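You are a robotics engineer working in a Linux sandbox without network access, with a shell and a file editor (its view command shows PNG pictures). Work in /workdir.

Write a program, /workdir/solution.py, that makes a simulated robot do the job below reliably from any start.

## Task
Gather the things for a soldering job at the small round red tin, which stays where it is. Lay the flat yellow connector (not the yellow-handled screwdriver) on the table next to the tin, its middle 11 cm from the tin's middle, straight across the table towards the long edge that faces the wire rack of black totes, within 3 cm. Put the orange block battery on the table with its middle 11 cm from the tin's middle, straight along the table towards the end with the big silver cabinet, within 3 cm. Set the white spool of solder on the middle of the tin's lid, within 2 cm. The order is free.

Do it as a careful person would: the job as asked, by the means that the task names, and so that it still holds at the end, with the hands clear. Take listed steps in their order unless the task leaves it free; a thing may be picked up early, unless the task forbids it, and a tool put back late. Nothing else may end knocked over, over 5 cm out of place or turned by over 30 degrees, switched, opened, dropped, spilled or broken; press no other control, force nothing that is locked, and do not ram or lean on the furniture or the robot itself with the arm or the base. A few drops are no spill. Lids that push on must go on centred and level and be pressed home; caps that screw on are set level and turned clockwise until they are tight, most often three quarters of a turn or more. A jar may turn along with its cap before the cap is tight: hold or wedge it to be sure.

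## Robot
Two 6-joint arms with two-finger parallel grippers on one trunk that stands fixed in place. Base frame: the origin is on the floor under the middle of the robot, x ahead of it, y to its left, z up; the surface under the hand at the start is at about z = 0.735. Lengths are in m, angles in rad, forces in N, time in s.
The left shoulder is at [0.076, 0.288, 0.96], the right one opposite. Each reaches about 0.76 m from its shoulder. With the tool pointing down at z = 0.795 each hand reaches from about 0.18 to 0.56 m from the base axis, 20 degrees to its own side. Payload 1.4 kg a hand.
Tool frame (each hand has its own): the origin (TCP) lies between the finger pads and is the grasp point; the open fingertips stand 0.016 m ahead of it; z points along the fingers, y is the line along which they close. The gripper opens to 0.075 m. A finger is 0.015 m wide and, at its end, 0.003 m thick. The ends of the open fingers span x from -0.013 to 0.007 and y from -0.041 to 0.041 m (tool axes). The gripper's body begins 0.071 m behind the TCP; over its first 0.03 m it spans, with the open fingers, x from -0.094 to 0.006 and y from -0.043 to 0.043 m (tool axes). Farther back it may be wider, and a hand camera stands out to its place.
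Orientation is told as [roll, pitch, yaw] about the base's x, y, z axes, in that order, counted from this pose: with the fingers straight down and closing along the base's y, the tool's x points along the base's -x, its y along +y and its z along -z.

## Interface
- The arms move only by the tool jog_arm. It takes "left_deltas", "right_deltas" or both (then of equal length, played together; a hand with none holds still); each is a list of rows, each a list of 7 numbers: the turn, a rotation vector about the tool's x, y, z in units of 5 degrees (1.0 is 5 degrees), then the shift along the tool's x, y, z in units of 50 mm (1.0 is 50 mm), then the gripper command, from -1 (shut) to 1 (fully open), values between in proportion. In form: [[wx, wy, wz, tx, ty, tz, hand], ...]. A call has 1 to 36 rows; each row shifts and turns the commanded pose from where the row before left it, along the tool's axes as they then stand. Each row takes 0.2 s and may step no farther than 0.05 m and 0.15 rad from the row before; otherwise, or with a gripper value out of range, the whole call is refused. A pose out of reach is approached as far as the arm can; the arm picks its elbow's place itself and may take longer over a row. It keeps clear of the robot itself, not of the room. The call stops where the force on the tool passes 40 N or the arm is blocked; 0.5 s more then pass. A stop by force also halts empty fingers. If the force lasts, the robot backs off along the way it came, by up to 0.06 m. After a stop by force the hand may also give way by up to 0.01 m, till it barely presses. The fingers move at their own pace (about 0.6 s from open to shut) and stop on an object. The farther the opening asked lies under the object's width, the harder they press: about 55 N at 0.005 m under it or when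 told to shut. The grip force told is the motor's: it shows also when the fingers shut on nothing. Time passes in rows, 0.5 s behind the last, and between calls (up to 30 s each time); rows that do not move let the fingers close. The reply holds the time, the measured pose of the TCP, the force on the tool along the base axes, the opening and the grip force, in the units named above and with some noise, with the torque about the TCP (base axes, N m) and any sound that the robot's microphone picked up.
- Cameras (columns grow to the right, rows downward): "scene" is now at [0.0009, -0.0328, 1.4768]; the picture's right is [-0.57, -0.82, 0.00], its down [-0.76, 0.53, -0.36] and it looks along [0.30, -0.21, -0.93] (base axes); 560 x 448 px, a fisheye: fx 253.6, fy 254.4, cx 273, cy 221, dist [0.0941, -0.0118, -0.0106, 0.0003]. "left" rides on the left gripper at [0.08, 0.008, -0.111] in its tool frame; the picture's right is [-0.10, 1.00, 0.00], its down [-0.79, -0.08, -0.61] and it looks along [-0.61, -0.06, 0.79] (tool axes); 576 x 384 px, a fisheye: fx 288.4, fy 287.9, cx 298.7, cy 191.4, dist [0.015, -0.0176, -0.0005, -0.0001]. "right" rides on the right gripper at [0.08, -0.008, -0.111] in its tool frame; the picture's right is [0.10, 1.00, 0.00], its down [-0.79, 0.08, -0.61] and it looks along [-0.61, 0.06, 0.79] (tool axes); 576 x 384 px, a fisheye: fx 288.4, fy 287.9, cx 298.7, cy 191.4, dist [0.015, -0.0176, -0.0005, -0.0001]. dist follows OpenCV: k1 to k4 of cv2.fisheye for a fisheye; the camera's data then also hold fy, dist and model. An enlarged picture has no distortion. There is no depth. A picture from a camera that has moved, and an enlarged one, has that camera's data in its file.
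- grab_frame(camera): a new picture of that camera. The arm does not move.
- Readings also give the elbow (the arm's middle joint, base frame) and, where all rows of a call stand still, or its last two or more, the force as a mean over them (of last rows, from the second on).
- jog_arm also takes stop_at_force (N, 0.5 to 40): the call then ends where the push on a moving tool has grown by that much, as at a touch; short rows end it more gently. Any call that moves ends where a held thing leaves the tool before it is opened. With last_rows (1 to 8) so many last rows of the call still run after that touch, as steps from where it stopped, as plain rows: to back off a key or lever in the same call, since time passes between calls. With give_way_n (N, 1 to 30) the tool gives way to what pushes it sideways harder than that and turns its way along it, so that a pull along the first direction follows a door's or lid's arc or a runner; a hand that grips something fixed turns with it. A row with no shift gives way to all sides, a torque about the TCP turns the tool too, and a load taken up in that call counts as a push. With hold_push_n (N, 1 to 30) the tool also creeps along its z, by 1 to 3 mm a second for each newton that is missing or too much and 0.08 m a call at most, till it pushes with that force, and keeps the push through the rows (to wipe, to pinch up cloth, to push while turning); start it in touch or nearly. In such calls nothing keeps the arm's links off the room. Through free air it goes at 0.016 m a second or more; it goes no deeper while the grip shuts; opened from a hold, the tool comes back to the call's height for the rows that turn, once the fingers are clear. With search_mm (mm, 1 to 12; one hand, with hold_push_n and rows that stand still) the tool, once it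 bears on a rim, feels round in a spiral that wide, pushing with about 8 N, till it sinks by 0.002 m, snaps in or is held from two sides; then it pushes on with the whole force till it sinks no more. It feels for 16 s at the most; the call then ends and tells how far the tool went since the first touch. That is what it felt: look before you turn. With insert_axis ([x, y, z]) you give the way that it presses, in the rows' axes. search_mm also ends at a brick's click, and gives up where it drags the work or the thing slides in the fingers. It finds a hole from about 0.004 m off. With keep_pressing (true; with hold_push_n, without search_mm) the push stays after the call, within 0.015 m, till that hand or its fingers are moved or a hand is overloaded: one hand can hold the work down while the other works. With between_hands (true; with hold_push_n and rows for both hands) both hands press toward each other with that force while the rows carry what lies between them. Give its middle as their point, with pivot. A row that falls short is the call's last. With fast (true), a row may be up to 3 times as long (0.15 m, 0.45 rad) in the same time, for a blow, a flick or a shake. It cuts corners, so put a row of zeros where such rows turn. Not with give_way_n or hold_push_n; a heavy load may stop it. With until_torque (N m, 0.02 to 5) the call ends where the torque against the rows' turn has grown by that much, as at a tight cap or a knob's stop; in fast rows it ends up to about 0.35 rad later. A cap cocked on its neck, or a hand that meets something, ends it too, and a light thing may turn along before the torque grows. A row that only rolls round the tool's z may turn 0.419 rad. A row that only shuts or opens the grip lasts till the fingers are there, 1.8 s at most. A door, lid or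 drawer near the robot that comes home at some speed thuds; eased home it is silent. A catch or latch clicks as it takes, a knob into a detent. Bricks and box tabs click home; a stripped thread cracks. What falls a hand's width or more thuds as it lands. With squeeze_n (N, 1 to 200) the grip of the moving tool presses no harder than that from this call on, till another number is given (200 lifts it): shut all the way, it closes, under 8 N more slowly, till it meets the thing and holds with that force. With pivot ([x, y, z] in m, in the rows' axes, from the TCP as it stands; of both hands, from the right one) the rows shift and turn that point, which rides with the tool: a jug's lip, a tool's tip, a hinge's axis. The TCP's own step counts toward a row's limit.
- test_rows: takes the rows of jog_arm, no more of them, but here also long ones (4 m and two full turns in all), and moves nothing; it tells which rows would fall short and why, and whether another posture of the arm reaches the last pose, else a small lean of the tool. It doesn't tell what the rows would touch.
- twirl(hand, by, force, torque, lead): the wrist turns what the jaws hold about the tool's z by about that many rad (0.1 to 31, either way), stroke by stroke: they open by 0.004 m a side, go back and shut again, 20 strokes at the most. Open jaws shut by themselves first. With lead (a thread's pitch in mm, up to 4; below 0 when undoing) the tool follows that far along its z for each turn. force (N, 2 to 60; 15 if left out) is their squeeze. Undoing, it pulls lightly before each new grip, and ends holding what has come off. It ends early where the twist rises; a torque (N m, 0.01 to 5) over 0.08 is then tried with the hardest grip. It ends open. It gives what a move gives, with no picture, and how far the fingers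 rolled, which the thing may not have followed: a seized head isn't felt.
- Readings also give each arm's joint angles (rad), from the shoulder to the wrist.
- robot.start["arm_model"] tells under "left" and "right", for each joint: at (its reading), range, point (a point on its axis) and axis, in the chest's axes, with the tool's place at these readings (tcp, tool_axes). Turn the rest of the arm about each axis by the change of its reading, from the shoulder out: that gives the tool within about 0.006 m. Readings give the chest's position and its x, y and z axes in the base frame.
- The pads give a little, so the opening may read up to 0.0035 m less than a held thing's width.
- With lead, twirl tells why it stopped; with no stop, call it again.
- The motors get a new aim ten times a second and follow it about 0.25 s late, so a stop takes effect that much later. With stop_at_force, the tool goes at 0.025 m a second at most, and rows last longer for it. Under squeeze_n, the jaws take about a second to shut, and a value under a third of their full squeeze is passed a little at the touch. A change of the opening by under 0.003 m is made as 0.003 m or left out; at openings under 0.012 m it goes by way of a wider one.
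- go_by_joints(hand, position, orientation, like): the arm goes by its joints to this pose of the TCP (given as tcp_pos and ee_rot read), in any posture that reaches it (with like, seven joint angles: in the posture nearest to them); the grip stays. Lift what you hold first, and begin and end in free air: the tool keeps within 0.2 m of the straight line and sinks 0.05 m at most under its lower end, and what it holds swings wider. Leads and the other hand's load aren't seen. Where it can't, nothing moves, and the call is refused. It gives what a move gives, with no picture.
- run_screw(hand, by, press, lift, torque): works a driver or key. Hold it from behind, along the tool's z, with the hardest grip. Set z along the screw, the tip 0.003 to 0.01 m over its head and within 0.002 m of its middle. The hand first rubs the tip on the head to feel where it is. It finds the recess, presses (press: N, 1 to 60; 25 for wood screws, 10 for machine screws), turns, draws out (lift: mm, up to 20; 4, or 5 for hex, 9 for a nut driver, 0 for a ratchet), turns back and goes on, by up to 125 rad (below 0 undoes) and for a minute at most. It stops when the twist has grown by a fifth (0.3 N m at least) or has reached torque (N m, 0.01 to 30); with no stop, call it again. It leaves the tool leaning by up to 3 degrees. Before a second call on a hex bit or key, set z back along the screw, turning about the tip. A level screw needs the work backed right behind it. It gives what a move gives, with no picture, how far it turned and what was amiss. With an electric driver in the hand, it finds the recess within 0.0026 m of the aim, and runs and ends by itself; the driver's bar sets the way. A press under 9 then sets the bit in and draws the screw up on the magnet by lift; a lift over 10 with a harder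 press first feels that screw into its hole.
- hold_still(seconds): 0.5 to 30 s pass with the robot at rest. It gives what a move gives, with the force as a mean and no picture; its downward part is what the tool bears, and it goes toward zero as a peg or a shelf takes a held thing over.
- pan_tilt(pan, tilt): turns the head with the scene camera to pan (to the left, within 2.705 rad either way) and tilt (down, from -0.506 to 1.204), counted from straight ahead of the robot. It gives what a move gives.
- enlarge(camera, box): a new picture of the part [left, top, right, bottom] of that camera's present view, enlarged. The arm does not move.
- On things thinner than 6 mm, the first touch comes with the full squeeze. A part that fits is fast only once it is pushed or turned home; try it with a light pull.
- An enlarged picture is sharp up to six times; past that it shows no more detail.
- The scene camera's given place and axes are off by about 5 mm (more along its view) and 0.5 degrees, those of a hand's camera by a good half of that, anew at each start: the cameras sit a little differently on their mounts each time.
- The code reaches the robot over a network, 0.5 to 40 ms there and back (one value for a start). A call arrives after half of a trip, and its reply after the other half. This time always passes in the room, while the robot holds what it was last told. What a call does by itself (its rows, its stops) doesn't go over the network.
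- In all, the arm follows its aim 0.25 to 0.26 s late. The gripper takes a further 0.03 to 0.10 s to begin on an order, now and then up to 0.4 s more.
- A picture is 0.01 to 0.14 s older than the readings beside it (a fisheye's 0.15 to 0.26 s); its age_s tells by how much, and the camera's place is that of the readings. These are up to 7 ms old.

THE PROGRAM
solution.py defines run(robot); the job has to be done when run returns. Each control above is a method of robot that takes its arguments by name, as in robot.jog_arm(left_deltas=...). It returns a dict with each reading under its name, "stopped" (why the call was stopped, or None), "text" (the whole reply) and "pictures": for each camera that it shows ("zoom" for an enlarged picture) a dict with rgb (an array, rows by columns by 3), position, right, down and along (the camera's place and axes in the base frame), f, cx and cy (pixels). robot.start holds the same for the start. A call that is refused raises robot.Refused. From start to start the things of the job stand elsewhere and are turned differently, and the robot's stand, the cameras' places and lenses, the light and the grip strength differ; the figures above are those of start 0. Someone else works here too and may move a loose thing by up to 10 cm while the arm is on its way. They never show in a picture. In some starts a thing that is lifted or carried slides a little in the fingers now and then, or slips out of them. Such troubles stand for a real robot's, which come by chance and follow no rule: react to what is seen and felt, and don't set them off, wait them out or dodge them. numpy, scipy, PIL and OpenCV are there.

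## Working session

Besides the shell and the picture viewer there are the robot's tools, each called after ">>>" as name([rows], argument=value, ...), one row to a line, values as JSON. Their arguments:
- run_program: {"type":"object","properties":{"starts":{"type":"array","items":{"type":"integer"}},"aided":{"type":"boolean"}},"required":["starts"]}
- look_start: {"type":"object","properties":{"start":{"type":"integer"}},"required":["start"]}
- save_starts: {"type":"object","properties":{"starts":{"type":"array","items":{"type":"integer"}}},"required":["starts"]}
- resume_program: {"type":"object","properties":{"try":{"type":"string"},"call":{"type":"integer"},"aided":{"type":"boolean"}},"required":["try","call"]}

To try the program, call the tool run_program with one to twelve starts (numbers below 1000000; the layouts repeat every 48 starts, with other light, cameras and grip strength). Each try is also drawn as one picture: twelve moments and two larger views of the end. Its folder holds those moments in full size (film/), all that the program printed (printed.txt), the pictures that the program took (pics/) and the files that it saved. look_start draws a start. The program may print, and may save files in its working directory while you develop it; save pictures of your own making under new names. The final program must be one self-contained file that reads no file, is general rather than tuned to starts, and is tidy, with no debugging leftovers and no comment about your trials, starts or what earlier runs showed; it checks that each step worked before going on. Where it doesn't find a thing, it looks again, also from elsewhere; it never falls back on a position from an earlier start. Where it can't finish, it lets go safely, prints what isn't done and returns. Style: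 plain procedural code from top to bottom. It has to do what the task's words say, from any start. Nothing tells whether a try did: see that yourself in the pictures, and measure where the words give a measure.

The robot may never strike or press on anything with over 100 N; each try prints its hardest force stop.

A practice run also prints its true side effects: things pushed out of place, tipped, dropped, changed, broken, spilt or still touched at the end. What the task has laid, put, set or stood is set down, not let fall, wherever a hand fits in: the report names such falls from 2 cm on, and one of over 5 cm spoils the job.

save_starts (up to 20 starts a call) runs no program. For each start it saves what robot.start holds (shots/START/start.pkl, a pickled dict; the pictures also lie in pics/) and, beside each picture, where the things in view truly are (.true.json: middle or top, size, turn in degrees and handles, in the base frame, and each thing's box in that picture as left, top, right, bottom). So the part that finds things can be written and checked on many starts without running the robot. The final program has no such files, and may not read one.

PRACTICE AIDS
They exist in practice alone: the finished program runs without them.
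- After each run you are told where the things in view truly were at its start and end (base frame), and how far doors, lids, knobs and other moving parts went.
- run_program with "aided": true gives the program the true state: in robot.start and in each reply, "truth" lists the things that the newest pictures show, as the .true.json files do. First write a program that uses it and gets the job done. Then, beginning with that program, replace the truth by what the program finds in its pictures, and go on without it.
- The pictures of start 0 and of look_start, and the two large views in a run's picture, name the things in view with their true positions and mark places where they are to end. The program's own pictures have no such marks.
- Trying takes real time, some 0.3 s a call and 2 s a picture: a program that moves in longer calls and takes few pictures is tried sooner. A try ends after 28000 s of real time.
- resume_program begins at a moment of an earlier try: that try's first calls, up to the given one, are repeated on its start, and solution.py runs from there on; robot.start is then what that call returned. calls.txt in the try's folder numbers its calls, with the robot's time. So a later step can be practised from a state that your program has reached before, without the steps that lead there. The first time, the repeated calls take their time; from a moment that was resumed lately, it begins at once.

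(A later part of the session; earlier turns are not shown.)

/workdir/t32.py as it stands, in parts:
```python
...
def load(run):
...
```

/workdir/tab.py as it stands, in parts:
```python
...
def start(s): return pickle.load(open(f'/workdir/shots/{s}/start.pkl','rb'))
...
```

>>> run_program(starts=[288,289,290,291,292,293,295,296,297,298,299,300])

```text
start 288: the program ran to its end; ended at 431 s after 269 calls; force stops 0; side effects: none; picture: runs/060_start288/film.png
truly, at the start (base frame, m): thermocouple connector middle [0.714, -0.005, 0.746], turned -104.0 degrees; work table top [0.59, -0.2, 0.735], turned -90.0 degrees; block battery middle [0.45, -0.018, 0.759], turned 42.0 degrees; solder spool middle [0.308, -0.093, 0.75], turned -155.0 degrees; flux tin lid middle [0.41, -0.1, 0.788], turned -90.0 degrees; laptop lid middle [0.408, 0.467, 0.871], turned to 107.0 degrees (shut 0.0, open 135.0); blower rotor middle [0.225, 0.442, 1.144], turned to 0.0 degrees (shut 0.0, open 360.0); blower stand middle [0.187, 0.489, 0.948], turned -90.0 degrees; blower lead middle [0.097, 0.567, 1.007]; splice connector middle [0.325, 0.32, 0.74], turned -70.0 degrees; inline regulator middle [0.097, 0.567, 0.863], turned -90.0 degrees; rubber grommet middle [0.379, 0.275, 0.738], turned -90.0 degrees; flux tin middle [0.41, -0.1, 0.763], turned -90.0 degrees; usb cable middle [0.461, 0.325, 0.737]; usb plug middle [0.416, 0.594, 0.738], turned 80.0 degrees; regulator lead middle [0.097, 0.567, 0.75]
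truly, at the end (base frame, m): thermocouple connector middle [0.518, -0.103, 0.746], turned -159.0 degrees; work table top [0.59, -0.2, 0.735], turned -90.0 degrees; block battery middle [0.414, -0.211, 0.759], turned 39.0 degrees; solder spool middle [0.415, -0.105, 0.81], turned -154.0 degrees; flux tin lid middle [0.41, -0.1, 0.788], turned -90.0 degrees; blower rotor middle [0.225, 0.442, 1.144], turned to 0.0 degrees (shut 0.0, open 360.0)
truly, parts that move: laptop lid turns from 0 (shut) to 135 (open) degrees: 107 at the start, 107 to 107 on the way, 107 at the end; blower rotor turns from 0 (shut) to 360 (open) degrees: 0 at the start, 0 to 0 on the way, 0 at the end; carton lid turns from 0 (shut) to 150 (open) degrees: -0 at the start, -0 to -0 on the way, -0 at the end
Setback: the spool is not where it was.
The connector, the battery and the spool are in place.

start 289: the program ran to its end; ended at 423 s after 261 calls; force stops 0; side effects: none; picture: runs/060_start289/film.png
truly, at the start (base frame, m): thermocouple connector middle [0.747, 0.046, 0.746], turned -104.0 degrees; work table top [0.59, -0.15, 0.735], turned -90.0 degrees; block battery middle [0.418, 0.155, 0.759], turned -173.0 degrees; solder spool middle [0.244, -0.012, 0.75], turned 142.0 degrees; flux tin lid middle [0.41, -0.05, 0.788], turned -90.0 degrees; rubber grommet middle [0.379, 0.325, 0.738], turned -90.0 degrees; flux tin middle [0.41, -0.05, 0.763], turned -90.0 degrees; data plug middle [0.526, 0.285, 0.739], turned -90.0 degrees; splice connector middle [0.325, 0.37, 0.74], turned -70.0 degrees; power adapter middle [0.606, 0.102, 0.749], turned 60.0 degrees; usb cable middle [0.461, 0.375, 0.737]; usb plug middle [0.658, 0.16, 0.738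], turned -80.0 degrees; stepper motor middle [0.63, -0.005, 0.764], turned -80.0 degrees; laptop lid middle [0.408, 0.517, 0.871], turned to 107.0 degrees (shut 0.0, open 135.0); motor connector middle [0.525, -0.264, 0.745], turned -90.0 degrees; blower rotor middle [0.225, 0.492, 1.144], turned to 0.0 degrees (shut 0.0, open 360.0)
truly, at the end (base frame, m): thermocouple connector middle [0.525, -0.058, 0.746], turned -155.0 degrees; work table top [0.59, -0.15, 0.735], turned -90.0 degrees; block battery middle [0.424, -0.156, 0.759], turned -168.0 degrees; solder spool middle [0.407, -0.054, 0.81], turned 174.0 degrees; flux tin lid middle [0.41, -0.05, 0.788], turned -90.0 degrees
truly, parts that move: laptop lid turns from 0 (shut) to 135 (open) degrees: 107 at the start, 107 to 107 on the way, 107 at the end; blower rotor turns from 0 (shut) to 360 (open) degrees: 0 at the start, 0 to 0 on the way, 0 at the end; carton lid turns from 0 (shut) to 150 (open) degrees: -0 at the start, -0 to -0 on the way, -0 at the end
Setback: the spool is not where it was.
The connector, the battery and the spool are in place.

start 290: the program ran to its end; ended at 431 s after 262 calls; force stops 0; side effects: stand was pushed out of place; laptop lid was changed; picture: runs/060_start290/film.png
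truly, at the start (base frame, m): thermocouple connector middle [0.723, 0.197, 0.746], turned -104.0 degrees; work table top [0.59, -0.1, 0.735], turned -90.0 degrees; block battery middle [0.457, 0.195, 0.759], turned -137.0 degrees; solder spool middle [0.182, -0.064, 0.75], turned -10.0 degrees; flux tin lid middle [0.41, 0.0, 0.788], turned -90.0 degrees; laptop lid middle [0.408, 0.567, 0.871], turned to 107.0 degrees (shut 0.0, open 135.0); blower rotor middle [0.225, 0.542, 1.144], turned to 0.0 degrees (shut 0.0, open 360.0); blower stand middle [0.187, 0.589, 0.948], turned -90.0 degrees; blower lead middle [0.097, 0.667, 1.007]; splice connector middle [0.325, 0.42, 0.74], turned -70.0 degrees; inline regulator middle [0.097, 0.667, 0.863], turned -90.0 degrees; flux tin middle [0.41, 0.0, 0.763], turned -90.0 degrees; rubber grommet middle [0.379, 0.375, 0.738], turned -90.0 degrees; usb plug middle [0.416, 0.694, 0.738], turned 80.0 degrees; usb cable middle [0.461, 0.425, 0.737]; regulator lead middle [0.097, 0.667, 0.75]
truly, at the end (base frame, m): thermocouple connector middle [0.524, -0.01, 0.746], turned -162.0 degrees; work table top [0.59, -0.1, 0.735], turned -90.0 degrees; block battery middle [0.413, -0.108, 0.759], turned -131.0 degrees; solder spool middle [0.413, -0.003, 0.81], turned -67.0 degrees; flux tin lid middle [0.41, 0.0, 0.788], turned -89.0 degrees
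truly, parts that move: laptop lid turns from 0 (shut) to 135 (open) degrees: 107 at the start, 89.8 to 107 on the way, 89.8 at the end; blower rotor turns from 0 (shut) to 360 (open) degrees: 0 at the start, -0.3 to 0 on the way, -0.3 at the end; carton lid turns from 0 (shut) to 150 (open) degrees: -0 at the start, -0 to -0 on the way, -0 at the end
Setback: the spool is not where it was.
The connector, the battery and the spool are in place.

start 291: the simulator could not run this start; take another

start 292: the program ran to its end; ended at 360 s after 272 calls; force stops 0; side effects: none; picture: runs/060_start292/film.png
truly, at the start (base frame, m): thermocouple connector middle [0.72, -0.038, 0.746], turned -104.0 degrees; work table top [0.59, -0.2, 0.735], turned -90.0 degrees; block battery middle [0.378, 0.054, 0.759], turned -69.0 degrees; solder spool middle [0.31, -0.133, 0.75], turned -164.0 degrees; flux tin lid middle [0.41, -0.1, 0.788], turned -90.0 degrees; motor connector middle [0.525, -0.314, 0.745], turned -90.0 degrees; flux tin middle [0.41, -0.1, 0.763], turned -90.0 degrees; rubber grommet middle [0.379, 0.275, 0.738], turned -90.0 degrees; splice connector middle [0.325, 0.32, 0.74], turned -70.0 degrees; data plug middle [0.526, 0.235, 0.739], turned -90.0 degrees; usb cable middle [0.461, 0.325, 0.737]; screwdriver middle [0.639, -0.403, 0.747], turned -160.0 degrees; blower rotor middle [0.225, 0.442, 1.144], turned to 0.0 degrees (shut 0.0, open 360.0); power adapter middle [0.606, 0.052, 0.749], turned 60.0 degrees; stepper motor middle [0.63, -0.055, 0.764], turned -80.0 degrees; carton lid middle [0.624, -0.552, 0.77], turned to -0.0 degrees (shut 0.0, open 150.0)
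truly, at the end (base frame, m): thermocouple connector middle [0.532, -0.094, 0.746], turned -19.0 degrees; work table top [0.59, -0.2, 0.735], turned -90.0 degrees; block battery middle [0.415, -0.209, 0.759], turned -70.0 degrees; solder spool middle [0.412, -0.1, 0.81], turned -160.0 degrees; flux tin lid middle [0.41, -0.1, 0.788], turned -90.0 degrees; blower rotor middle [0.225, 0.442, 1.144], turned to 0.0 degrees (shut 0.0, open 360.0)
truly, parts that move: blower rotor turns from 0 (shut) to 360 (open) degrees: 0 at the start, 0 to 0 on the way, 0 at the end; carton lid turns from 0 (shut) to 150 (open) degrees: -0 at the start, -0 to -0 on the way, -0 at the end; laptop lid turns from 0 (shut) to 135 (open) degrees: 107 at the start, 107 to 107 on the way, 107 at the end
The connector, the battery and the spool are in place.

start 293: the program ran to its end; ended at 489 s after 302 calls; force stops 0; side effects: none; picture: runs/060_start293/film.png
truly, at the start (base frame, m): thermocouple connector middle [0.523, 0.549, 0.746], turned -59.0 degrees; work table top [0.559, 0.276, 0.735], turned -45.0 degrees; block battery middle [0.252, 0.29, 0.759], turned -155.0 degrees; solder spool middle [0.33, 0.121, 0.75], turned 50.0 degrees; flux tin lid middle [0.361, 0.219, 0.788], turned -45.0 degrees; data plug middle [0.205, 0.538, 0.739], turned -45.0 degrees; usb cable middle [0.096, 0.555, 0.737]; laptop lid middle [-0.042, 0.618, 0.871], turned to 107.0 degrees (shut 0.0, open 135.0); laptop middle [0.074, 0.722, 0.744], turned -48.0 degrees; usb plug middle [0.387, 0.543, 0.738], turned -35.0 degrees; power adapter middle [0.391, 0.465, 0.749], turned 105.0 degrees; flux tin middle [0.361, 0.219, 0.763], turned -45.0 degrees; usb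 plug middle [-0.127, 0.714, 0.738], turned 125.0 degrees; stepper motor middle [0.484, 0.407, 0.764], turned -35.0 degrees; motor connector middle [0.593, 0.149, 0.745], turned -45.0 degrees; blower rotor middle [-0.154, 0.472, 1.144], turned to 0.0 degrees (shut 0.0, open 360.0)
truly, at the end (base frame, m): thermocouple connector middle [0.442, 0.306, 0.746], turned -66.0 degrees; work table top [0.559, 0.276, 0.735], turned -45.0 degrees; block battery middle [0.438, 0.142, 0.759], turned -160.0 degrees; solder spool middle [0.361, 0.22, 0.81], turned 44.0 degrees; flux tin lid middle [0.361, 0.219, 0.788], turned -45.0 degrees
truly, parts that move: laptop lid turns from 0 (shut) to 135 (open) degrees: 107 at the start, 107 to 107 on the way, 107 at the end; blower rotor turns from 0 (shut) to 360 (open) degrees: 0 at the start, 0 to 0 on the way, 0 at the end; carton lid turns from 0 (shut) to 150 (open) degrees: -0 at the start, -0 to -0 on the way, -0 at the end
Setback: the spool is not where it was.
Setback: stopped in row 6 (right hand): the held thing left the tool; the commanded pose is now the measured one.
The connector, the battery and the spool are in place.

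start 295: the program ran to its end; ended at 347 s after 224 calls; force stops 0; side effects: none; picture: runs/060_start295/film.png
truly, at the start (base frame, m): thermocouple connector middle [0.491, 0.586, 0.746], turned -59.0 degrees; work table top [0.523, 0.311, 0.735], turned -45.0 degrees; block battery middle [0.235, 0.294, 0.759], turned -79.0 degrees; solder spool middle [0.272, 0.052, 0.75], turned 175.0 degrees; flux tin lid middle [0.325, 0.255, 0.788], turned -45.0 degrees; data plug middle [0.17, 0.574, 0.739], turned -45.0 degrees; usb cable middle [0.06, 0.591, 0.737]; rubber grommet middle [0.038, 0.498, 0.738], turned -45.0 degrees; laptop lid middle [-0.077, 0.654, 0.871], turned to 107.0 degrees (shut 0.0, open 135.0); power adapter middle [0.356, 0.501, 0.749], turned 105.0 degrees; splice connector middle [-0.032, 0.491, 0.74], turned -25.0 degrees; usb plug middle [0.351, 0.579, 0.738], turned -35.0 degrees; flux tin middle [0.325, 0.255, 0.763], turned -45.0 degrees; laptop middle [0.038, 0.758, 0.744], turned -48.0 degrees; stepper motor middle [0.449, 0.442, 0.764], turned -35.0 degrees; motor connector middle [0.558, 0.185, 0.745], turned -45.0 degrees
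truly, at the end (base frame, m): thermocouple connector middle [0.407, 0.337, 0.746], turned -53.0 degrees; work table top [0.523, 0.311, 0.735], turned -45.0 degrees; block battery middle [0.403, 0.18, 0.759], turned -78.0 degrees; solder spool middle [0.323, 0.247, 0.81], turned 174.0 degrees; flux tin lid middle [0.325, 0.255, 0.788], turned -45.0 degrees
truly, parts that move: laptop lid turns from 0 (shut) to 135 (open) degrees: 107 at the start, 107 to 107 on the way, 107 at the end; blower rotor turns from 0 (shut) to 360 (open) degrees: 0 at the start, 0 to 0 on the way, 0 at the end; carton lid turns from 0 (shut) to 150 (open) degrees: -0 at the start, -0 to -0 on the way, -0 at the end
The connector, the battery and the spool are in place.

start 296: the program ran to its end; ended at 351 s after 227 calls; force stops 0; side effects: none; picture: runs/060_start296/film.png
truly, at the start (base frame, m): thermocouple connector middle [0.515, 0.613, 0.746], turned -59.0 degrees; work table top [0.594, 0.311, 0.735], turned -45.0 degrees; block battery middle [0.366, 0.345, 0.759], turned -73.0 degrees; solder spool middle [0.441, 0.082, 0.75], turned 79.0 degrees; flux tin lid middle [0.396, 0.255, 0.788], turned -45.0 degrees; laptop lid middle [-0.006, 0.654, 0.871], turned to 107.0 degrees (shut 0.0, open 135.0); usb cable middle [0.131, 0.591, 0.737]; data plug middle [0.241, 0.574, 0.739], turned -45.0 degrees; blower rotor middle [-0.118, 0.507, 1.144], turned to 0.0 degrees (shut 0.0, open 360.0); laptop middle [0.109, 0.758, 0.744], turned -48.0 degrees; flux tin middle [0.396, 0.255, 0.763], turned -45.0 degrees; power adapter middle [0.426, 0.501, 0.749], turned 105.0 degrees; usb plug middle [0.422, 0.579, 0.738], turned -35.0 degrees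; blower stand middle [-0.178, 0.513, 0.948], turned -45.0 degrees; usb plug middle [-0.091, 0.749, 0.738], turned 125.0 degrees; laptop power button middle [-0.066, 0.802, 0.754], slid to -0.0 (shut 0.0, open 0.002)
truly, at the end (base frame, m): thermocouple connector middle [0.477, 0.343, 0.746], turned -62.0 degrees; work table top [0.594, 0.311, 0.735], turned -45.0 degrees; block battery middle [0.473, 0.176, 0.759], turned -71.0 degrees; solder spool middle [0.4, 0.254, 0.81], turned 83.0 degrees; flux tin lid middle [0.396, 0.255, 0.788], turned -45.0 degrees
truly, parts that move: laptop lid turns from 0 (shut) to 135 (open) degrees: 107 at the start, 107 to 107 on the way, 107 at the end; blower rotor turns from 0 (shut) to 360 (open) degrees: 0 at the start, 0 to 0 on the way, 0 at the end; laptop power button slides from 0 (shut) to 2 (open) mm: -0 at the start, -0 to -0 on the way, -0 at the end; carton lid turns from 0 (shut) to 150 (open) degrees: -0 at the start, -0 to -0 on the way, -0 at the end
The connector, the battery and the spool are in place.

start 297: the program ran to its end; ended at 338 s after 221 calls; force stops 0; side effects: none; picture: runs/060_start297/film.png
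truly, at the start (base frame, m): thermocouple connector middle [0.529, 0.553, 0.746], turned -59.0 degrees; work table top [0.559, 0.276, 0.735], turned -45.0 degrees; block battery middle [0.294, 0.252, 0.759], turned -137.0 degrees; solder spool middle [0.362, 0.03, 0.75], turned 154.0 degrees; flux tin lid middle [0.361, 0.219, 0.788], turned -45.0 degrees; laptop lid middle [-0.042, 0.618, 0.871], turned to 107.0 degrees (shut 0.0, open 135.0); data plug middle [0.206, 0.538, 0.739], turned -45.0 degrees; flux tin middle [0.361, 0.219, 0.763], turned -45.0 degrees; usb cable middle [0.096, 0.555, 0.737]; rubber grommet middle [0.073, 0.462, 0.738], turned -45.0 degrees; laptop middle [0.074, 0.722, 0.744], turned -48.0 degrees; power adapter middle [0.391, 0.465, 0.749], turned 105.0 degrees; usb plug middle [0.387, 0.543, 0.738], turned -35.0 degrees; blower rotor middle [-0.153, 0.472, 1.144], turned to 0.0 degrees (shut 0.0, open 360.0); motor connector middle [0.593, 0.149, 0.745], turned -45.0 degrees; blower stand middle [-0.214, 0.478, 0.948], turned -45.0 degrees
truly, at the end (base frame, m): thermocouple connector middle [0.44, 0.3, 0.746], turned -59.0 degrees; work table top [0.559, 0.276, 0.735], turned -45.0 degrees; block battery middle [0.438, 0.142, 0.759], turned -139.0 degrees; solder spool middle [0.363, 0.219, 0.81], turned 154.0 degrees; flux tin lid middle [0.361, 0.219, 0.788], turned -45.0 degrees
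truly, parts that move: laptop lid turns from 0 (shut) to 135 (open) degrees: 107 at the start, 107 to 107 on the way, 107 at the end; blower rotor turns from 0 (shut) to 360 (open) degrees: 0 at the start, 0 to 0 on the way, 0 at the end; carton lid turns from 0 (shut) to 150 (open) degrees: -0 at the start, -0 to -0 on the way, -0 at the end
The connector, the battery and the spool are in place.

start 298: the program ran to its end; ended at 503 s after 312 calls; force stops 0; side effects: none; picture: runs/060_start298/film.png
truly, at the start (base frame, m): thermocouple connector middle [0.714, -0.014, 0.746], turned -104.0 degrees; work table top [0.59, -0.15, 0.735], turned -90.0 degrees; block battery middle [0.372, 0.121, 0.759], turned -66.0 degrees; solder spool middle [0.252, -0.073, 0.75], turned 20.0 degrees; flux tin lid middle [0.41, -0.05, 0.788], turned -90.0 degrees; flux tin middle [0.41, -0.05, 0.763], turned -90.0 degrees; motor connector middle [0.525, -0.264, 0.745], turned -90.0 degrees; rubber grommet middle [0.379, 0.325, 0.738], turned -90.0 degrees; splice connector middle [0.325, 0.37, 0.74], turned -70.0 degrees; stepper motor middle [0.63, -0.005, 0.764], turned -80.0 degrees; blower rotor middle [0.225, 0.492, 1.144], turned to 0.0 degrees (shut 0.0, open 360.0); data plug middle [0.526, 0.285, 0.739], turned -90.0 degrees; usb cable middle [0.461, 0.375, 0.737]; power adapter middle [0.606, 0.102, 0.749], turned 60.0 degrees
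truly, at the end (base frame, m): thermocouple connector middle [0.52, -0.044, 0.746], turned -165.0 degrees; work table top [0.59, -0.15, 0.735], turned -90.0 degrees; block battery middle [0.416, -0.159, 0.759], turned -71.0 degrees; solder spool middle [0.413, -0.049, 0.81], turned 19.0 degrees; flux tin lid middle [0.41, -0.05, 0.788], turned -90.0 degrees
truly, parts that move: blower rotor turns from 0 (shut) to 360 (open) degrees: 0 at the start, 0 to 0 on the way, 0 at the end; laptop lid turns from 0 (shut) to 135 (open) degrees: 107 at the start, 107 to 107 on the way, 107 at the end; carton lid turns from 0 (shut) to 150 (open) degrees: -0 at the start, -0 to -0 on the way, -0 at the end
Setback: stopped in row 6 (right hand): the held thing left the tool; the commanded pose is now the measured one.
Setback: stopped in row 5 (left hand): the held thing left the tool; the commanded pose is now the measured one.
The connector, the battery and the spool are in place.

start 299: the program ran to its end; ended at 344 s after 218 calls; force stops 0; side effects: none; picture: runs/060_start299/film.png
truly, at the start (base frame, m): thermocouple connector middle [0.465, 0.654, 0.746], turned -59.0 degrees; work table top [0.523, 0.382, 0.735], turned -45.0 degrees; block battery middle [0.224, 0.422, 0.759], turned 68.0 degrees; solder spool middle [0.25, 0.1, 0.75], turned -80.0 degrees; flux tin lid middle [0.325, 0.325, 0.788], turned -45.0 degrees; flux tin middle [0.325, 0.325, 0.763], turned -45.0 degrees; stepper motor middle [0.449, 0.513, 0.764], turned -35.0 degrees; motor connector middle [0.558, 0.255, 0.745], turned -45.0 degrees; power adapter middle [0.356, 0.571, 0.749], turned 105.0 degrees; usb plug middle [0.351, 0.649, 0.738], turned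 -35.0 degrees; data plug middle [0.17, 0.644, 0.739], turned -45.0 degrees
truly, at the end (base frame, m): thermocouple connector middle [0.408, 0.413, 0.746], turned -58.0 degrees; work table top [0.523, 0.382, 0.735], turned -45.0 degrees; block battery middle [0.401, 0.26, 0.759], turned 72.0 degrees; solder spool middle [0.33, 0.325, 0.81], turned -84.0 degrees; flux tin lid middle [0.325, 0.325, 0.788], turned -45.0 degrees
truly, parts that move: laptop lid turns from 0 (shut) to 135 (open) degrees: 107 at the start, 107 to 107 on the way, 107 at the end; carton lid turns from 0 (shut) to 150 (open) degrees: -0 at the start, -0 to -0 on the way, -0 at the end
The connector, the battery and the spool are in place.

start 300: the program ran to its end; ended at 356 s after 226 calls; force stops 0; side effects: none; picture: runs/060_start300/film.png
truly, at the start (base frame, m): thermocouple connector middle [0.715, 0.004, 0.746], turned -104.0 degrees; work table top [0.59, -0.15, 0.735], turned -90.0 degrees; block battery middle [0.527, 0.039, 0.759], turned 162.0 degrees; solder spool middle [0.279, -0.077, 0.75], turned 9.0 degrees; flux tin lid middle [0.41, -0.05, 0.788], turned -90.0 degrees; motor connector middle [0.525, -0.264, 0.745], turned -90.0 degrees; flux tin middle [0.41, -0.05, 0.763], turned -90.0 degrees; rubber grommet middle [0.379, 0.325, 0.738], turned -90.0 degrees; data plug middle [0.526, 0.285, 0.739], turned -90.0 degrees; splice connector middle [0.325, 0.37, 0.74], turned -70.0 degrees; usb cable middle [0.461, 0.375, 0.737]; power adapter middle [0.606, 0.102, 0.749], turned 60.0 degrees; usb plug middle [0.658, 0.16, 0.738], turned -80.0 degrees; stepper motor middle [0.63, -0.005, 0.764], turned -80.0 degrees; screwdriver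 middle [0.639, -0.353, 0.747], turned -160.0 degrees; laptop lid middle [0.408, 0.517, 0.871], turned to 107.0 degrees (shut 0.0, open 135.0)
truly, at the end (base frame, m): thermocouple connector middle [0.531, -0.055, 0.746], turned -150.0 degrees; work table top [0.59, -0.15, 0.735], turned -90.0 degrees; block battery middle [0.414, -0.162, 0.759], turned 160.0 degrees; solder spool middle [0.412, -0.05, 0.81], turned 9.0 degrees; flux tin lid middle [0.41, -0.05, 0.788], turned -90.0 degrees
truly, parts that move: laptop lid turns from 0 (shut) to 135 (open) degrees: 107 at the start, 107 to 107 on the way, 107 at the end; blower rotor turns from 0 (shut) to 360 (open) degrees: 0 at the start, 0 to 0 on the way, 0 at the end; carton lid turns from 0 (shut) to 150 (open) degrees: -0 at the start, -0 to -0 on the way, -0 at the end
The connector, the battery and the spool are in place.
```

```bash
cd /workdir; grep -v "   ease\|   down\|warp\|  off \|  hold \|  error\|  saw" runs/060_start290/notes.txt | cut -c1-150 | head -50; python - <<'EOF'
import pickle,numpy as np
np.set_printoptions(precision=3,suppress=True,linewidth=200)
L=pickle.load(open('/workdir/runs/060_start290/log.pkl','rb'))
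for i,(n,k,r) in enumerate(L[:12]):
    if 'left_tcp_pos' in r: print(i,n,list(k)[:1],len(list(k.values())[0]) if n=='jog_arm' else '',r['t'],np.array(r['left_tcp_pos']),np.array(r['left_ee_rot']),r['left_force'],np.array(r['left_elbow']),r.get('stopped'))
EOF
```

```text
[14] find scene tin [406.2   6.9 764.5] yaw -1  0.96
[20] rack 0.2 [np.int64(5727), np.int64(0)]
[29] find scene spool [180.8 -56.8 750.5] yaw -1  1.0
[30] find scene tin [408.9   8.8 764.5] yaw -2  0.97
[32] find scene battery [455.2 204.3 759. ] yaw 41  0.99
[34] find scene connector [717.5 209.4 746. ] yaw -14  1.0
[46] plan connector left cost 2.3 (place 0.9) [709.7 210.4 753.7] head -8 tilt 48 bank 0 pad [0. 0. 6.] open 54 gaps [29.8 31.1 21.8] spare 29 -> [518
[46] plan battery right cost 0.8 (place 0.0) [449.3 199.2 763.1] head 41 tilt 45 bank 0 pad [0. 0. 2.] open 45 gaps [70.1 89.  38.5] spare 39 -> [ 403
[50] plan battery right cost 1.1 (place 0.1) [451.1 196.7 763.1] head 47 tilt 45 bank 0 pad [0. 0. 2.] open 45 gaps [49.7 86.2 38.5] spare 38 -> [ 404
[66]   lowered [ 0.1  0.3 -2.4] height 13.27207793864227 spare 39.721254479382736 [ 0.6  0.3 -0.9]
[67]   grip 0.016 59.5
[70]   held at [453.7 196.5 783.1] yaw 48   0.88
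[70]   placing 0.06 [ 404.6 -105.4  760.2] head 50 tilt 45 bank 0
[75]   held at [ 410.8 -100.2  847.2] yaw 48   0.9
[75]   placing 0.06 [ 404.8 -105.7  760. ] head 50 tilt 46 bank 0
[92]   touch [ 4.9  1.9 -0.7]
[100] find scene spool [180.9 -56.8 750.5] yaw 1  1.0
[101] find scene tin [409.    8.8 764.5] yaw -5  0.97
[102] find scene battery [412.3 -99.2 759. ] yaw 49  1.0
[103] find scene connector [718.  209.5 746. ] yaw -14  1.0
[115] plan connector left cost 1.9 (place 0.6) [705.  212.7 753.7] head -14 tilt 48 bank 0 pad [-5.5 -0.   6. ] open 54 gaps [26.5 23.9 21.8] spare 34
[118] plan connector left cost 2.3 (place 0.7) [705.9 210.5 753.7] head -11 tilt 48 bank 0 pad [-5.5  0.   6. ] open 54 gaps [26.7 26.9 21.8] spare 31
[128]   lowered [-1.1  0.   0.2] height 4.289521113473804 spare 32.64115745202789 [-6.2  1.3  3.4]
[129]   grip 0.025 58.3
[132]   held at [716.6 204.9 765.2] yaw -12   0.9
[132]   placing 0.64 [516.2  24.4 754.5] head -70 tilt 48 bank -1
[137]   held at [524.   19.  856.2] yaw -69   0.9
[137]   placing 0.16 [516.6  23.7 754.4] head -71 tilt 48 bank -0
[155]   touch [ 2.6 -2.7 -0.3]
[163] find scene spool [180.8 -56.8 750.5] yaw 1  1.0
[164] find scene tin [408.9   8.8 764.5] yaw -2  0.96
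[165] find scene battery [412.2 -99.2 759. ] yaw 49  1.0
[166] find scene connector [522.3   4.  746. ] yaw 108  1.0
[178] plan spool right cost 2.8 (place 1.3) [180.9 -56.8 756.6] head -0 tilt -30 bank 0 pad [ 0.  0. -2.] open 75 gaps [71.9 86.7 36. ] spare 165 -> [
[183]   both 0.95 [-4.9 10.4 -6.3  0.7 -2.1 -3.9  0.6 -3.4  0.9]
[183] plan spool right cost 3.2 (place 1.4) [181.  -60.1 756.6] head -0 tilt -27 bank 0 pad [ 0.  0. -2.] open 75 gaps [75.2 87.2 42.1] spare 165 -> [
[186]   unseen spool in sight
[188]   unseen spool in sight
[188] SETBACK the spool is not where it was
[196] find scene spool [245.9 -29.4 750.5] yaw -1  1.0
[197] find scene tin [408.8   8.8 764.5] yaw -2  0.96
[198] find scene battery [412.1 -99.2 759. ] yaw 49  1.0
[199] find scene connector [521.9   3.9 746. ] yaw 108  1.0
[211] plan spool left cost 2.5 (place 1.3) [244.5 -26.9 756. ] head -60 tilt -9 bank 0 pad [ 0.  0. -2.] open 75 gaps [68.6 52.5 76.5] spare 79 -> [41
[216]   both 0.99 [ 2.9 12.  -1.8  1.8 -1.1 -1.   0.7 -2.8 -0.4]
[216] plan spool left cost 2.7 (place 1.4) [244.9 -29.4 755.9] head -60 tilt -6 bank 0 pad [ 0.  0. -2.] open 75 gaps [71.8 55.7 79.3] spare 84 -> [41
[221]   both 0.98 [ 3.5  2.1 -0.1  0.2  0.2  0.1 -0.   0.2  0.3]
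[226]   both 0.87 [ 1.3  1.4  0.4  0.   0.2  0.1  0.1  0.  -0.2]
[228]   lowered [ 0.  -1.5  0.2] height 4.235717551882456 spare 84.37913807043485 [0.2 0.6 2.5]
[229]   grip 0.0545 58.6
0 start []  0.0 [0.307 0.541 0.981] [-0.002 -0.003 -0.009] [0.2, 0.0, 0.1] [0.157 0.38  1.202] None
1 jog_arm ['right_deltas'] 8 2.1 [0.307 0.54  0.981] [-0.002 -0.003 -0.009] [-0.1, 1.0, -0.3] [0.157 0.38  1.202] None
2 jog_arm ['right_deltas'] 7 4.1 [0.307 0.54  0.981] [-0.002 -0.003 -0.009] [-1.0, -0.3, 0.0] [0.157 0.38  1.202] None
3 jog_arm ['right_deltas'] 36 11.8 [0.307 0.54  0.981] [-0.002 -0.003 -0.009] [0.5, -0.4, 0.1] [0.157 0.38  1.202] None
4 jog_arm ['right_deltas'] 11 14.6 [0.307 0.54  0.981] [-0.002 -0.003 -0.009] [0.3, -0.8, 0.3] [0.157 0.38  1.202] None
5 go_by_joints ['hand']  15.3 [0.307 0.54  0.981] [-0.002 -0.003 -0.009] [-0.1, -0.3, -0.7] [0.157 0.38  1.202] None
6 jog_arm ['left_deltas'] 22 20.2 [0.379 0.168 0.983] [ 0.    -0.007 -0.01 ] [-0.9, 0.7, 0.6] [0.185 0.254 1.198] None
7 jog_arm ['left_deltas'] 8 22.4 [0.426 0.149 1.127] [-0.173 -0.45   0.03 ] [-3.8, 3.1, -5.1] [0.176 0.257 1.203] None
8 jog_arm ['left_deltas'] 36 30.1 [0.515 0.197 1.386] [ 3.138 -1.265  2.925] [1.0, 0.1, -1.5] [0.069 0.298 1.224] None
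9 jog_arm ['left_deltas'] 6 31.8 [0.526 0.299 1.387] [ 3.131 -1.262 -3.131] [2.5, -1.0, 1.3] [0.07  0.3   1.224] None
10 go_by_joints ['hand']  32.6 [0.526 0.299 1.387] [ 3.129 -1.262 -3.131] [0.5, -1.0, 1.1] [0.07  0.3   1.224] None
11 pan_tilt ['pan']  34.0 [0.526 0.299 1.387] [ 3.131 -1.262 -3.129] [2.9, -0.5, 0.2] [0.07  0.3   1.224] None
```

View /workdir/runs/060_start290/film.png

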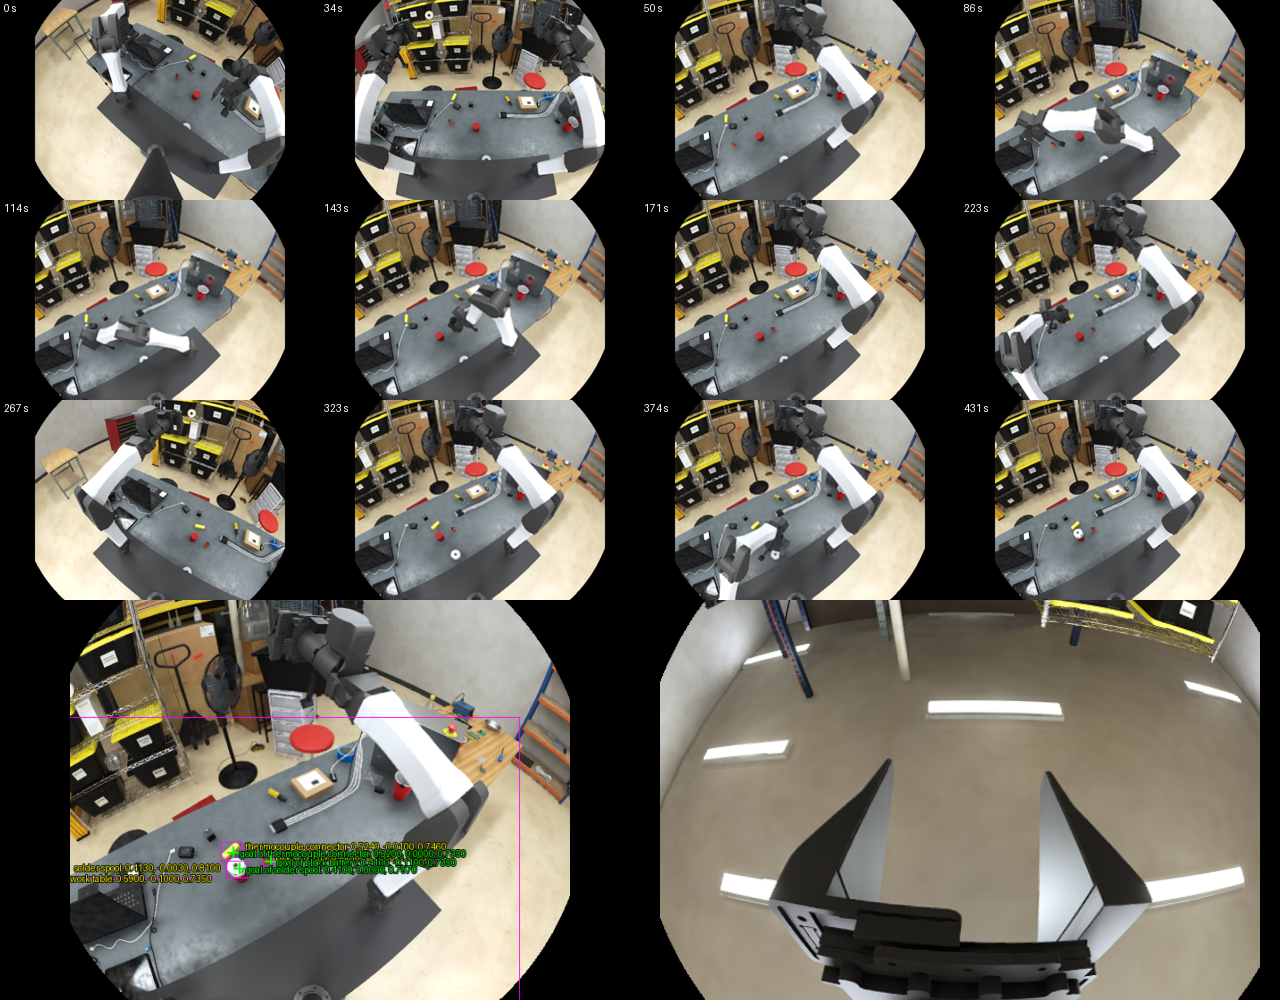

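```bash
cd /workdir && ls runs/060_start290/film runs/060_start290/pics | head -30; python - <<'EOF'
import cv2,numpy as np,glob
d='/workdir/runs/060_start290/'
f=sorted(glob.glob(d+'film/*.png'))
a=cv2.imread(d+'pics/000_scene.png'); l=cv2.imread(d+'pics/000_left.png'); b=cv2.imread(f[1])
a=cv2.resize(a[0:260,60:320],(760,760),interpolation=cv2.INTER_CUBIC); b=cv2.resize(b[170:400,0:230],(380,380),interpolation=cv2.INTER_CUBIC)
l=cv2.resize(l,(570,380))
o=np.zeros((760,1330,3),np.uint8); o[:,:760]=a; o[:380,760:]=l; o[380:,760:1140]=b
cv2.imwrite('/workdir/pics/a.jpg',o)
EOF
```

```text
runs/060_start290/film:
00_0s.png
01_34s.png
02_50s.png
03_86s.png
04_114s.png
05_143s.png
06_171s.png
07_223s.png
08_267s.png
09_323s.png
10_374s.png
11_431s.png

runs/060_start290/pics:
000_left.json
000_left.png
000_right.json
000_right.png
000_scene.json
000_scene.png
015_scene.json
015_scene.png
016_zoom.json
016_zoom.png
018_scene.json
018_scene.png
020_scene.json
020_scene.png
022_scene.json
```

View /workdir/pics/a.jpg

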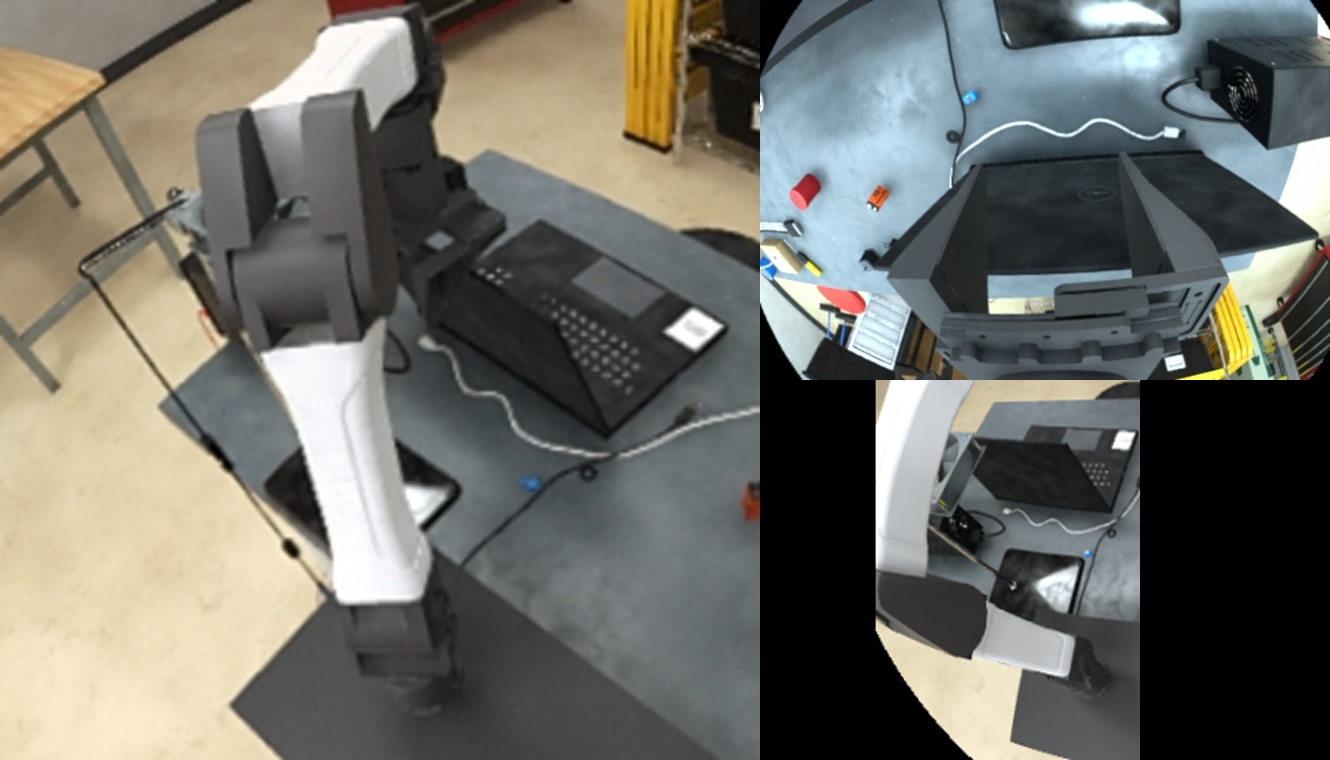

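```bash
cd /workdir && cat > t69.py <<'EOF'
import pickle,glob,json,numpy as np,re,os
np.set_printoptions(precision=3,suppress=True,linewidth=200)
S={}
for f in glob.glob('shots/*/start.pkl'):
    try: S[int(f.split('/')[1])]=pickle.load(open(f,'rb'))
    except Exception as e: pass
for f in sorted(glob.glob('runs/*/log.pkl')):
    n=int(re.search(r'start(\d+)',f).group(1))
    if n not in S: S[n]=pickle.load(open(f,'rb'))[0][2]
# table pose by layout
T={}
for l in range(48):
    for f in glob.glob(f'shots/{l}/pics/*.true.json'):
        d=json.load(open(f))
        for t in (d if isinstance(d,list) else d['things']):
            if t['name']=='flux tin lid': T[l]=(np.array(t['centre']),t['yaw'])
R=[]
for n,s in sorted(S.items()):
    if n%48 not in T: continue
    c,yaw=T[n%48]; a=np.radians(yaw+90); ax=np.array([[np.cos(a),np.sin(a),0],[-np.sin(a),np.cos(a),0],[0,0,1]])
    for h in('left','right'):
        p=np.array(s[h+'_tcp_pos']); q=ax@(p-[c[0],c[1],0])+[0.41,0,0]
        R.append((n,h,p,q,yaw+90,np.array(s[h+'_ee_rot'])))
pickle.dump(R,open('starts.pkl','wb'))
print(len(R)//2,'starts')
for h in('left','right'):
    P=np.array([r[2] for r in R if r[1]==h]); print(h,P.min(0),P.max(0),np.abs([r[5] for r in R if r[1]==h]).max(0))
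print('table frame (tin at .41,0): lid (0.408,0.567), blower (0.225,0.542,1.144)')
for r in sorted(R,key=lambda r:-r[3][1]):
    if r[3][1]>0.3 : print(r[0],r[1],r[2],r[3],r[4])
print('other end')
for r in sorted(R,key=lambda r:r[3][1])[:8]: print(r[0],r[1],r[2],r[3],r[4])
EOF
python t69.py; python - <<'EOF'
import json,glob
seen=set()
for f in glob.glob('/workdir/shots/[0-4]/pics/*.true.json'):
    d=json.load(open(f))
    for t in (d if isinstance(d,list) else d['things']):
        if t['name'] not in seen and (t.get('centre',[0,0,0])[2]>0.78): seen.add(t['name']); print(f.split('/')[3],{k:v for k,v in t.items() if k!='box'})
EOF
```

```text
172 starts
left [0.156 0.023 0.938] [0.382 0.631 1.021] [0.018 0.018 0.011]
right [ 0.251 -0.311  0.938] [0.401 0.053 1.023] [0.014 0.016 0.012]
table frame (tin at .41,0): lid (0.408,0.567), blower (0.225,0.542,1.144)
290 left [0.307 0.541 0.981] [0.307 0.541 0.981] 0.0
32 left [0.285 0.422 0.969] [0.285 0.522 0.969] 0.0
288 left [0.285 0.421 0.979] [0.285 0.521 0.979] 0.0
100 left [0.288 0.419 0.986] [0.288 0.519 0.986] 0.0
232 left [0.29  0.415 0.959] [0.29  0.515 0.959] 0.0
220 left [0.29  0.415 0.968] [0.29  0.515 0.968] 0.0
172 left [0.29  0.414 0.968] [0.29  0.514 0.968] 0.0
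198 left [0.29  0.413 0.971] [0.29  0.513 0.971] 0.0
61 left [0.238 0.602 0.941] [0.494 0.507 0.941] 45.0
205 left [0.236 0.6   0.974] [0.491 0.506 0.974] 45.0
234 left [0.263 0.456 0.982] [0.263 0.506 0.982] 0.0
123 left [0.277 0.441 0.989] [0.277 0.491 0.989] 0.0
13 left [0.196 0.52  1.016] [0.406 0.479 1.016] 45.0
18 left [0.259 0.467 1.008] [0.259 0.467 1.008] 0.0
66 left [0.258 0.465 1.001] [0.258 0.465 1.001] 0.0
287 left [0.262 0.461 1.013] [0.262 0.461 1.013] 0.0
43 left [0.266 0.455 0.981] [0.266 0.455 0.981] 0.0
46 left [0.267 0.454 1.007] [0.267 0.454 1.007] 0.0
133 left [0.185 0.631 0.94 ] [0.577 0.415 0.94 ] 45.0
104 left [0.186 0.63  0.94 ] [0.527 0.414 0.94 ] 45.0
293 left [0.186 0.629 0.939] [0.576 0.413 0.939] 45.0
112 left [0.186 0.628 0.941] [0.576 0.413 0.941] 45.0
5 left [0.186 0.628 0.941] [0.575 0.413 0.941] 45.0
26 left [0.187 0.629 0.942] [0.527 0.412 0.942] 45.0
37 left [0.187 0.627 0.96 ] [0.575 0.412 0.96 ] 45.0
119 left [0.187 0.627 0.941] [0.525 0.411 0.941] 45.0
105 left [0.186 0.625 0.941] [0.574 0.411 0.941] 45.0
53 left [0.158 0.551 0.965] [0.501 0.378 0.965] 45.0
200 left [0.158 0.55  0.99 ] [0.45  0.377 0.99 ] 45.0
218 left [0.158 0.548 0.974] [0.448 0.376 0.974] 45.0
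296 left [0.156 0.545 0.994] [0.446 0.375 0.994] 45.0
8 left [0.158 0.547 0.968] [0.448 0.375 0.968] 45.0
16 left [0.159 0.546 0.992] [0.498 0.374 0.992] 45.0
92 left [0.157 0.544 0.997] [0.496 0.374 0.997] 45.0
197 left [0.16  0.546 0.996] [0.499 0.374 0.996] 45.0
71 left [0.159 0.547 0.986] [0.449 0.374 0.986] 45.0
137 left [0.16  0.545 0.977] [0.498 0.373 0.977] 45.0
236 left [0.158 0.542 0.989] [0.495 0.373 0.989] 45.0
9 left [0.16  0.543 0.98 ] [0.497 0.371 0.98 ] 45.0
140 left [0.157 0.539 1.02 ] [0.493 0.371 1.02 ] 45.0
297 left [0.158 0.539 1.005] [0.492 0.37  1.005] 45.0
201 left [0.158 0.539 0.994] [0.492 0.37  0.994] 45.0
229 left [0.158 0.539 0.999] [0.492 0.37  0.999] 45.0
233 left [0.158 0.539 1.002] [0.492 0.37  1.002] 45.0
41 left [0.158 0.538 0.975] [0.492 0.369 0.975] 45.0
19 left [0.157 0.538 0.991] [0.441 0.369 0.991] 45.0
31 left [0.186 0.631 0.94 ] [0.577 0.364 0.94 ] 45.0
135 left [0.187 0.63  0.94 ] [0.528 0.364 0.94 ] 45.0
55 left [0.186 0.628 0.965] [0.576 0.362 0.965] 45.0
30 left [0.187 0.627 0.96 ] [0.525 0.361 0.96 ] 45.0
199 left [0.188 0.628 0.941] [0.577 0.361 0.941] 45.0
222 left [0.186 0.625 0.939] [0.524 0.361 0.939] 45.0
34 left [0.187 0.626 0.939] [0.574 0.36  0.939] 45.0
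223 left [0.157 0.547 0.969] [0.498 0.325 0.969] 45.0
7 left [0.16  0.548 0.99 ] [0.5   0.324 0.99 ] 45.0
25 left [0.159 0.546 0.969] [0.498 0.323 0.969] 45.0
39 left [0.159 0.545 0.994] [0.447 0.323 0.994] 45.0
130 left [0.157 0.542 1.006] [0.494 0.321 1.006] 45.0
270 left [0.158 0.541 1.004] [0.444 0.321 1.004] 45.0
295 left [0.158 0.539 0.965] [0.493 0.319 0.965] 45.0
127 left [0.158 0.538 0.968] [0.492 0.319 0.968] 45.0
231 left [0.158 0.537 0.999] [0.441 0.318 0.999] 45.0
217 left [0.157 0.537 0.971] [0.49  0.318 0.971] 45.0
121 left [0.157 0.537 1.001] [0.491 0.318 1.001] 45.0
11 left [0.186 0.631 0.941] [0.528 0.315 0.941] 45.0
203 left [0.186 0.63  0.941] [0.527 0.314 0.941] 45.0
other end
213 right [ 0.401 -0.278  0.939] [ 0.401 -0.228  0.939] 0.0
246 right [ 0.364 -0.311  0.945] [ 0.364 -0.211  0.945] 0.0
116 right [ 0.382 -0.296  0.939] [ 0.382 -0.196  0.939] 0.0
142 right [ 0.378 -0.195  0.939] [ 0.378 -0.195  0.939] 0.0
35 right [ 0.374 -0.243  0.943] [ 0.374 -0.194  0.943] 0.0
136 right [ 0.375 -0.292  0.939] [ 0.375 -0.192  0.939] 0.0
278 right [ 0.27  -0.001  0.94 ] [ 0.141 -0.191  0.94 ] 45.0
17 right [ 0.391 -0.29   0.939] [ 0.391 -0.19   0.939] 0.0
3 {'name': 'flux tin lid', 'centre': [0.41, 0.0, 0.788], 'size': [0.055, 0.054, 0.012], 'yaw': -90.0, 'tilt': 0, 'foot_top_z': [0.782, 0.794]}
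3 {'name': 'laptop lid', 'centre': [0.408, 0.567, 0.871], 'handles': [[0.373, 0.568, 0.984]], 'moves': 'turns', 'axis': [-0.05, -1.0, 0.0], 'pivot': [0.444, 0.565, 0.758], 'now': 107.0, 'shut_open': [0.0, 135.0]}
2 {'name': 'blower rotor', 'centre': [0.225, 0.542, 1.144], 'moves': 'turns', 'axis': [0.0, 0.0, 1.0], 'pivot': [0.225, 0.542, 1.128], 'now': 0.0, 'shut_open': [0.0, 360.0]}
```

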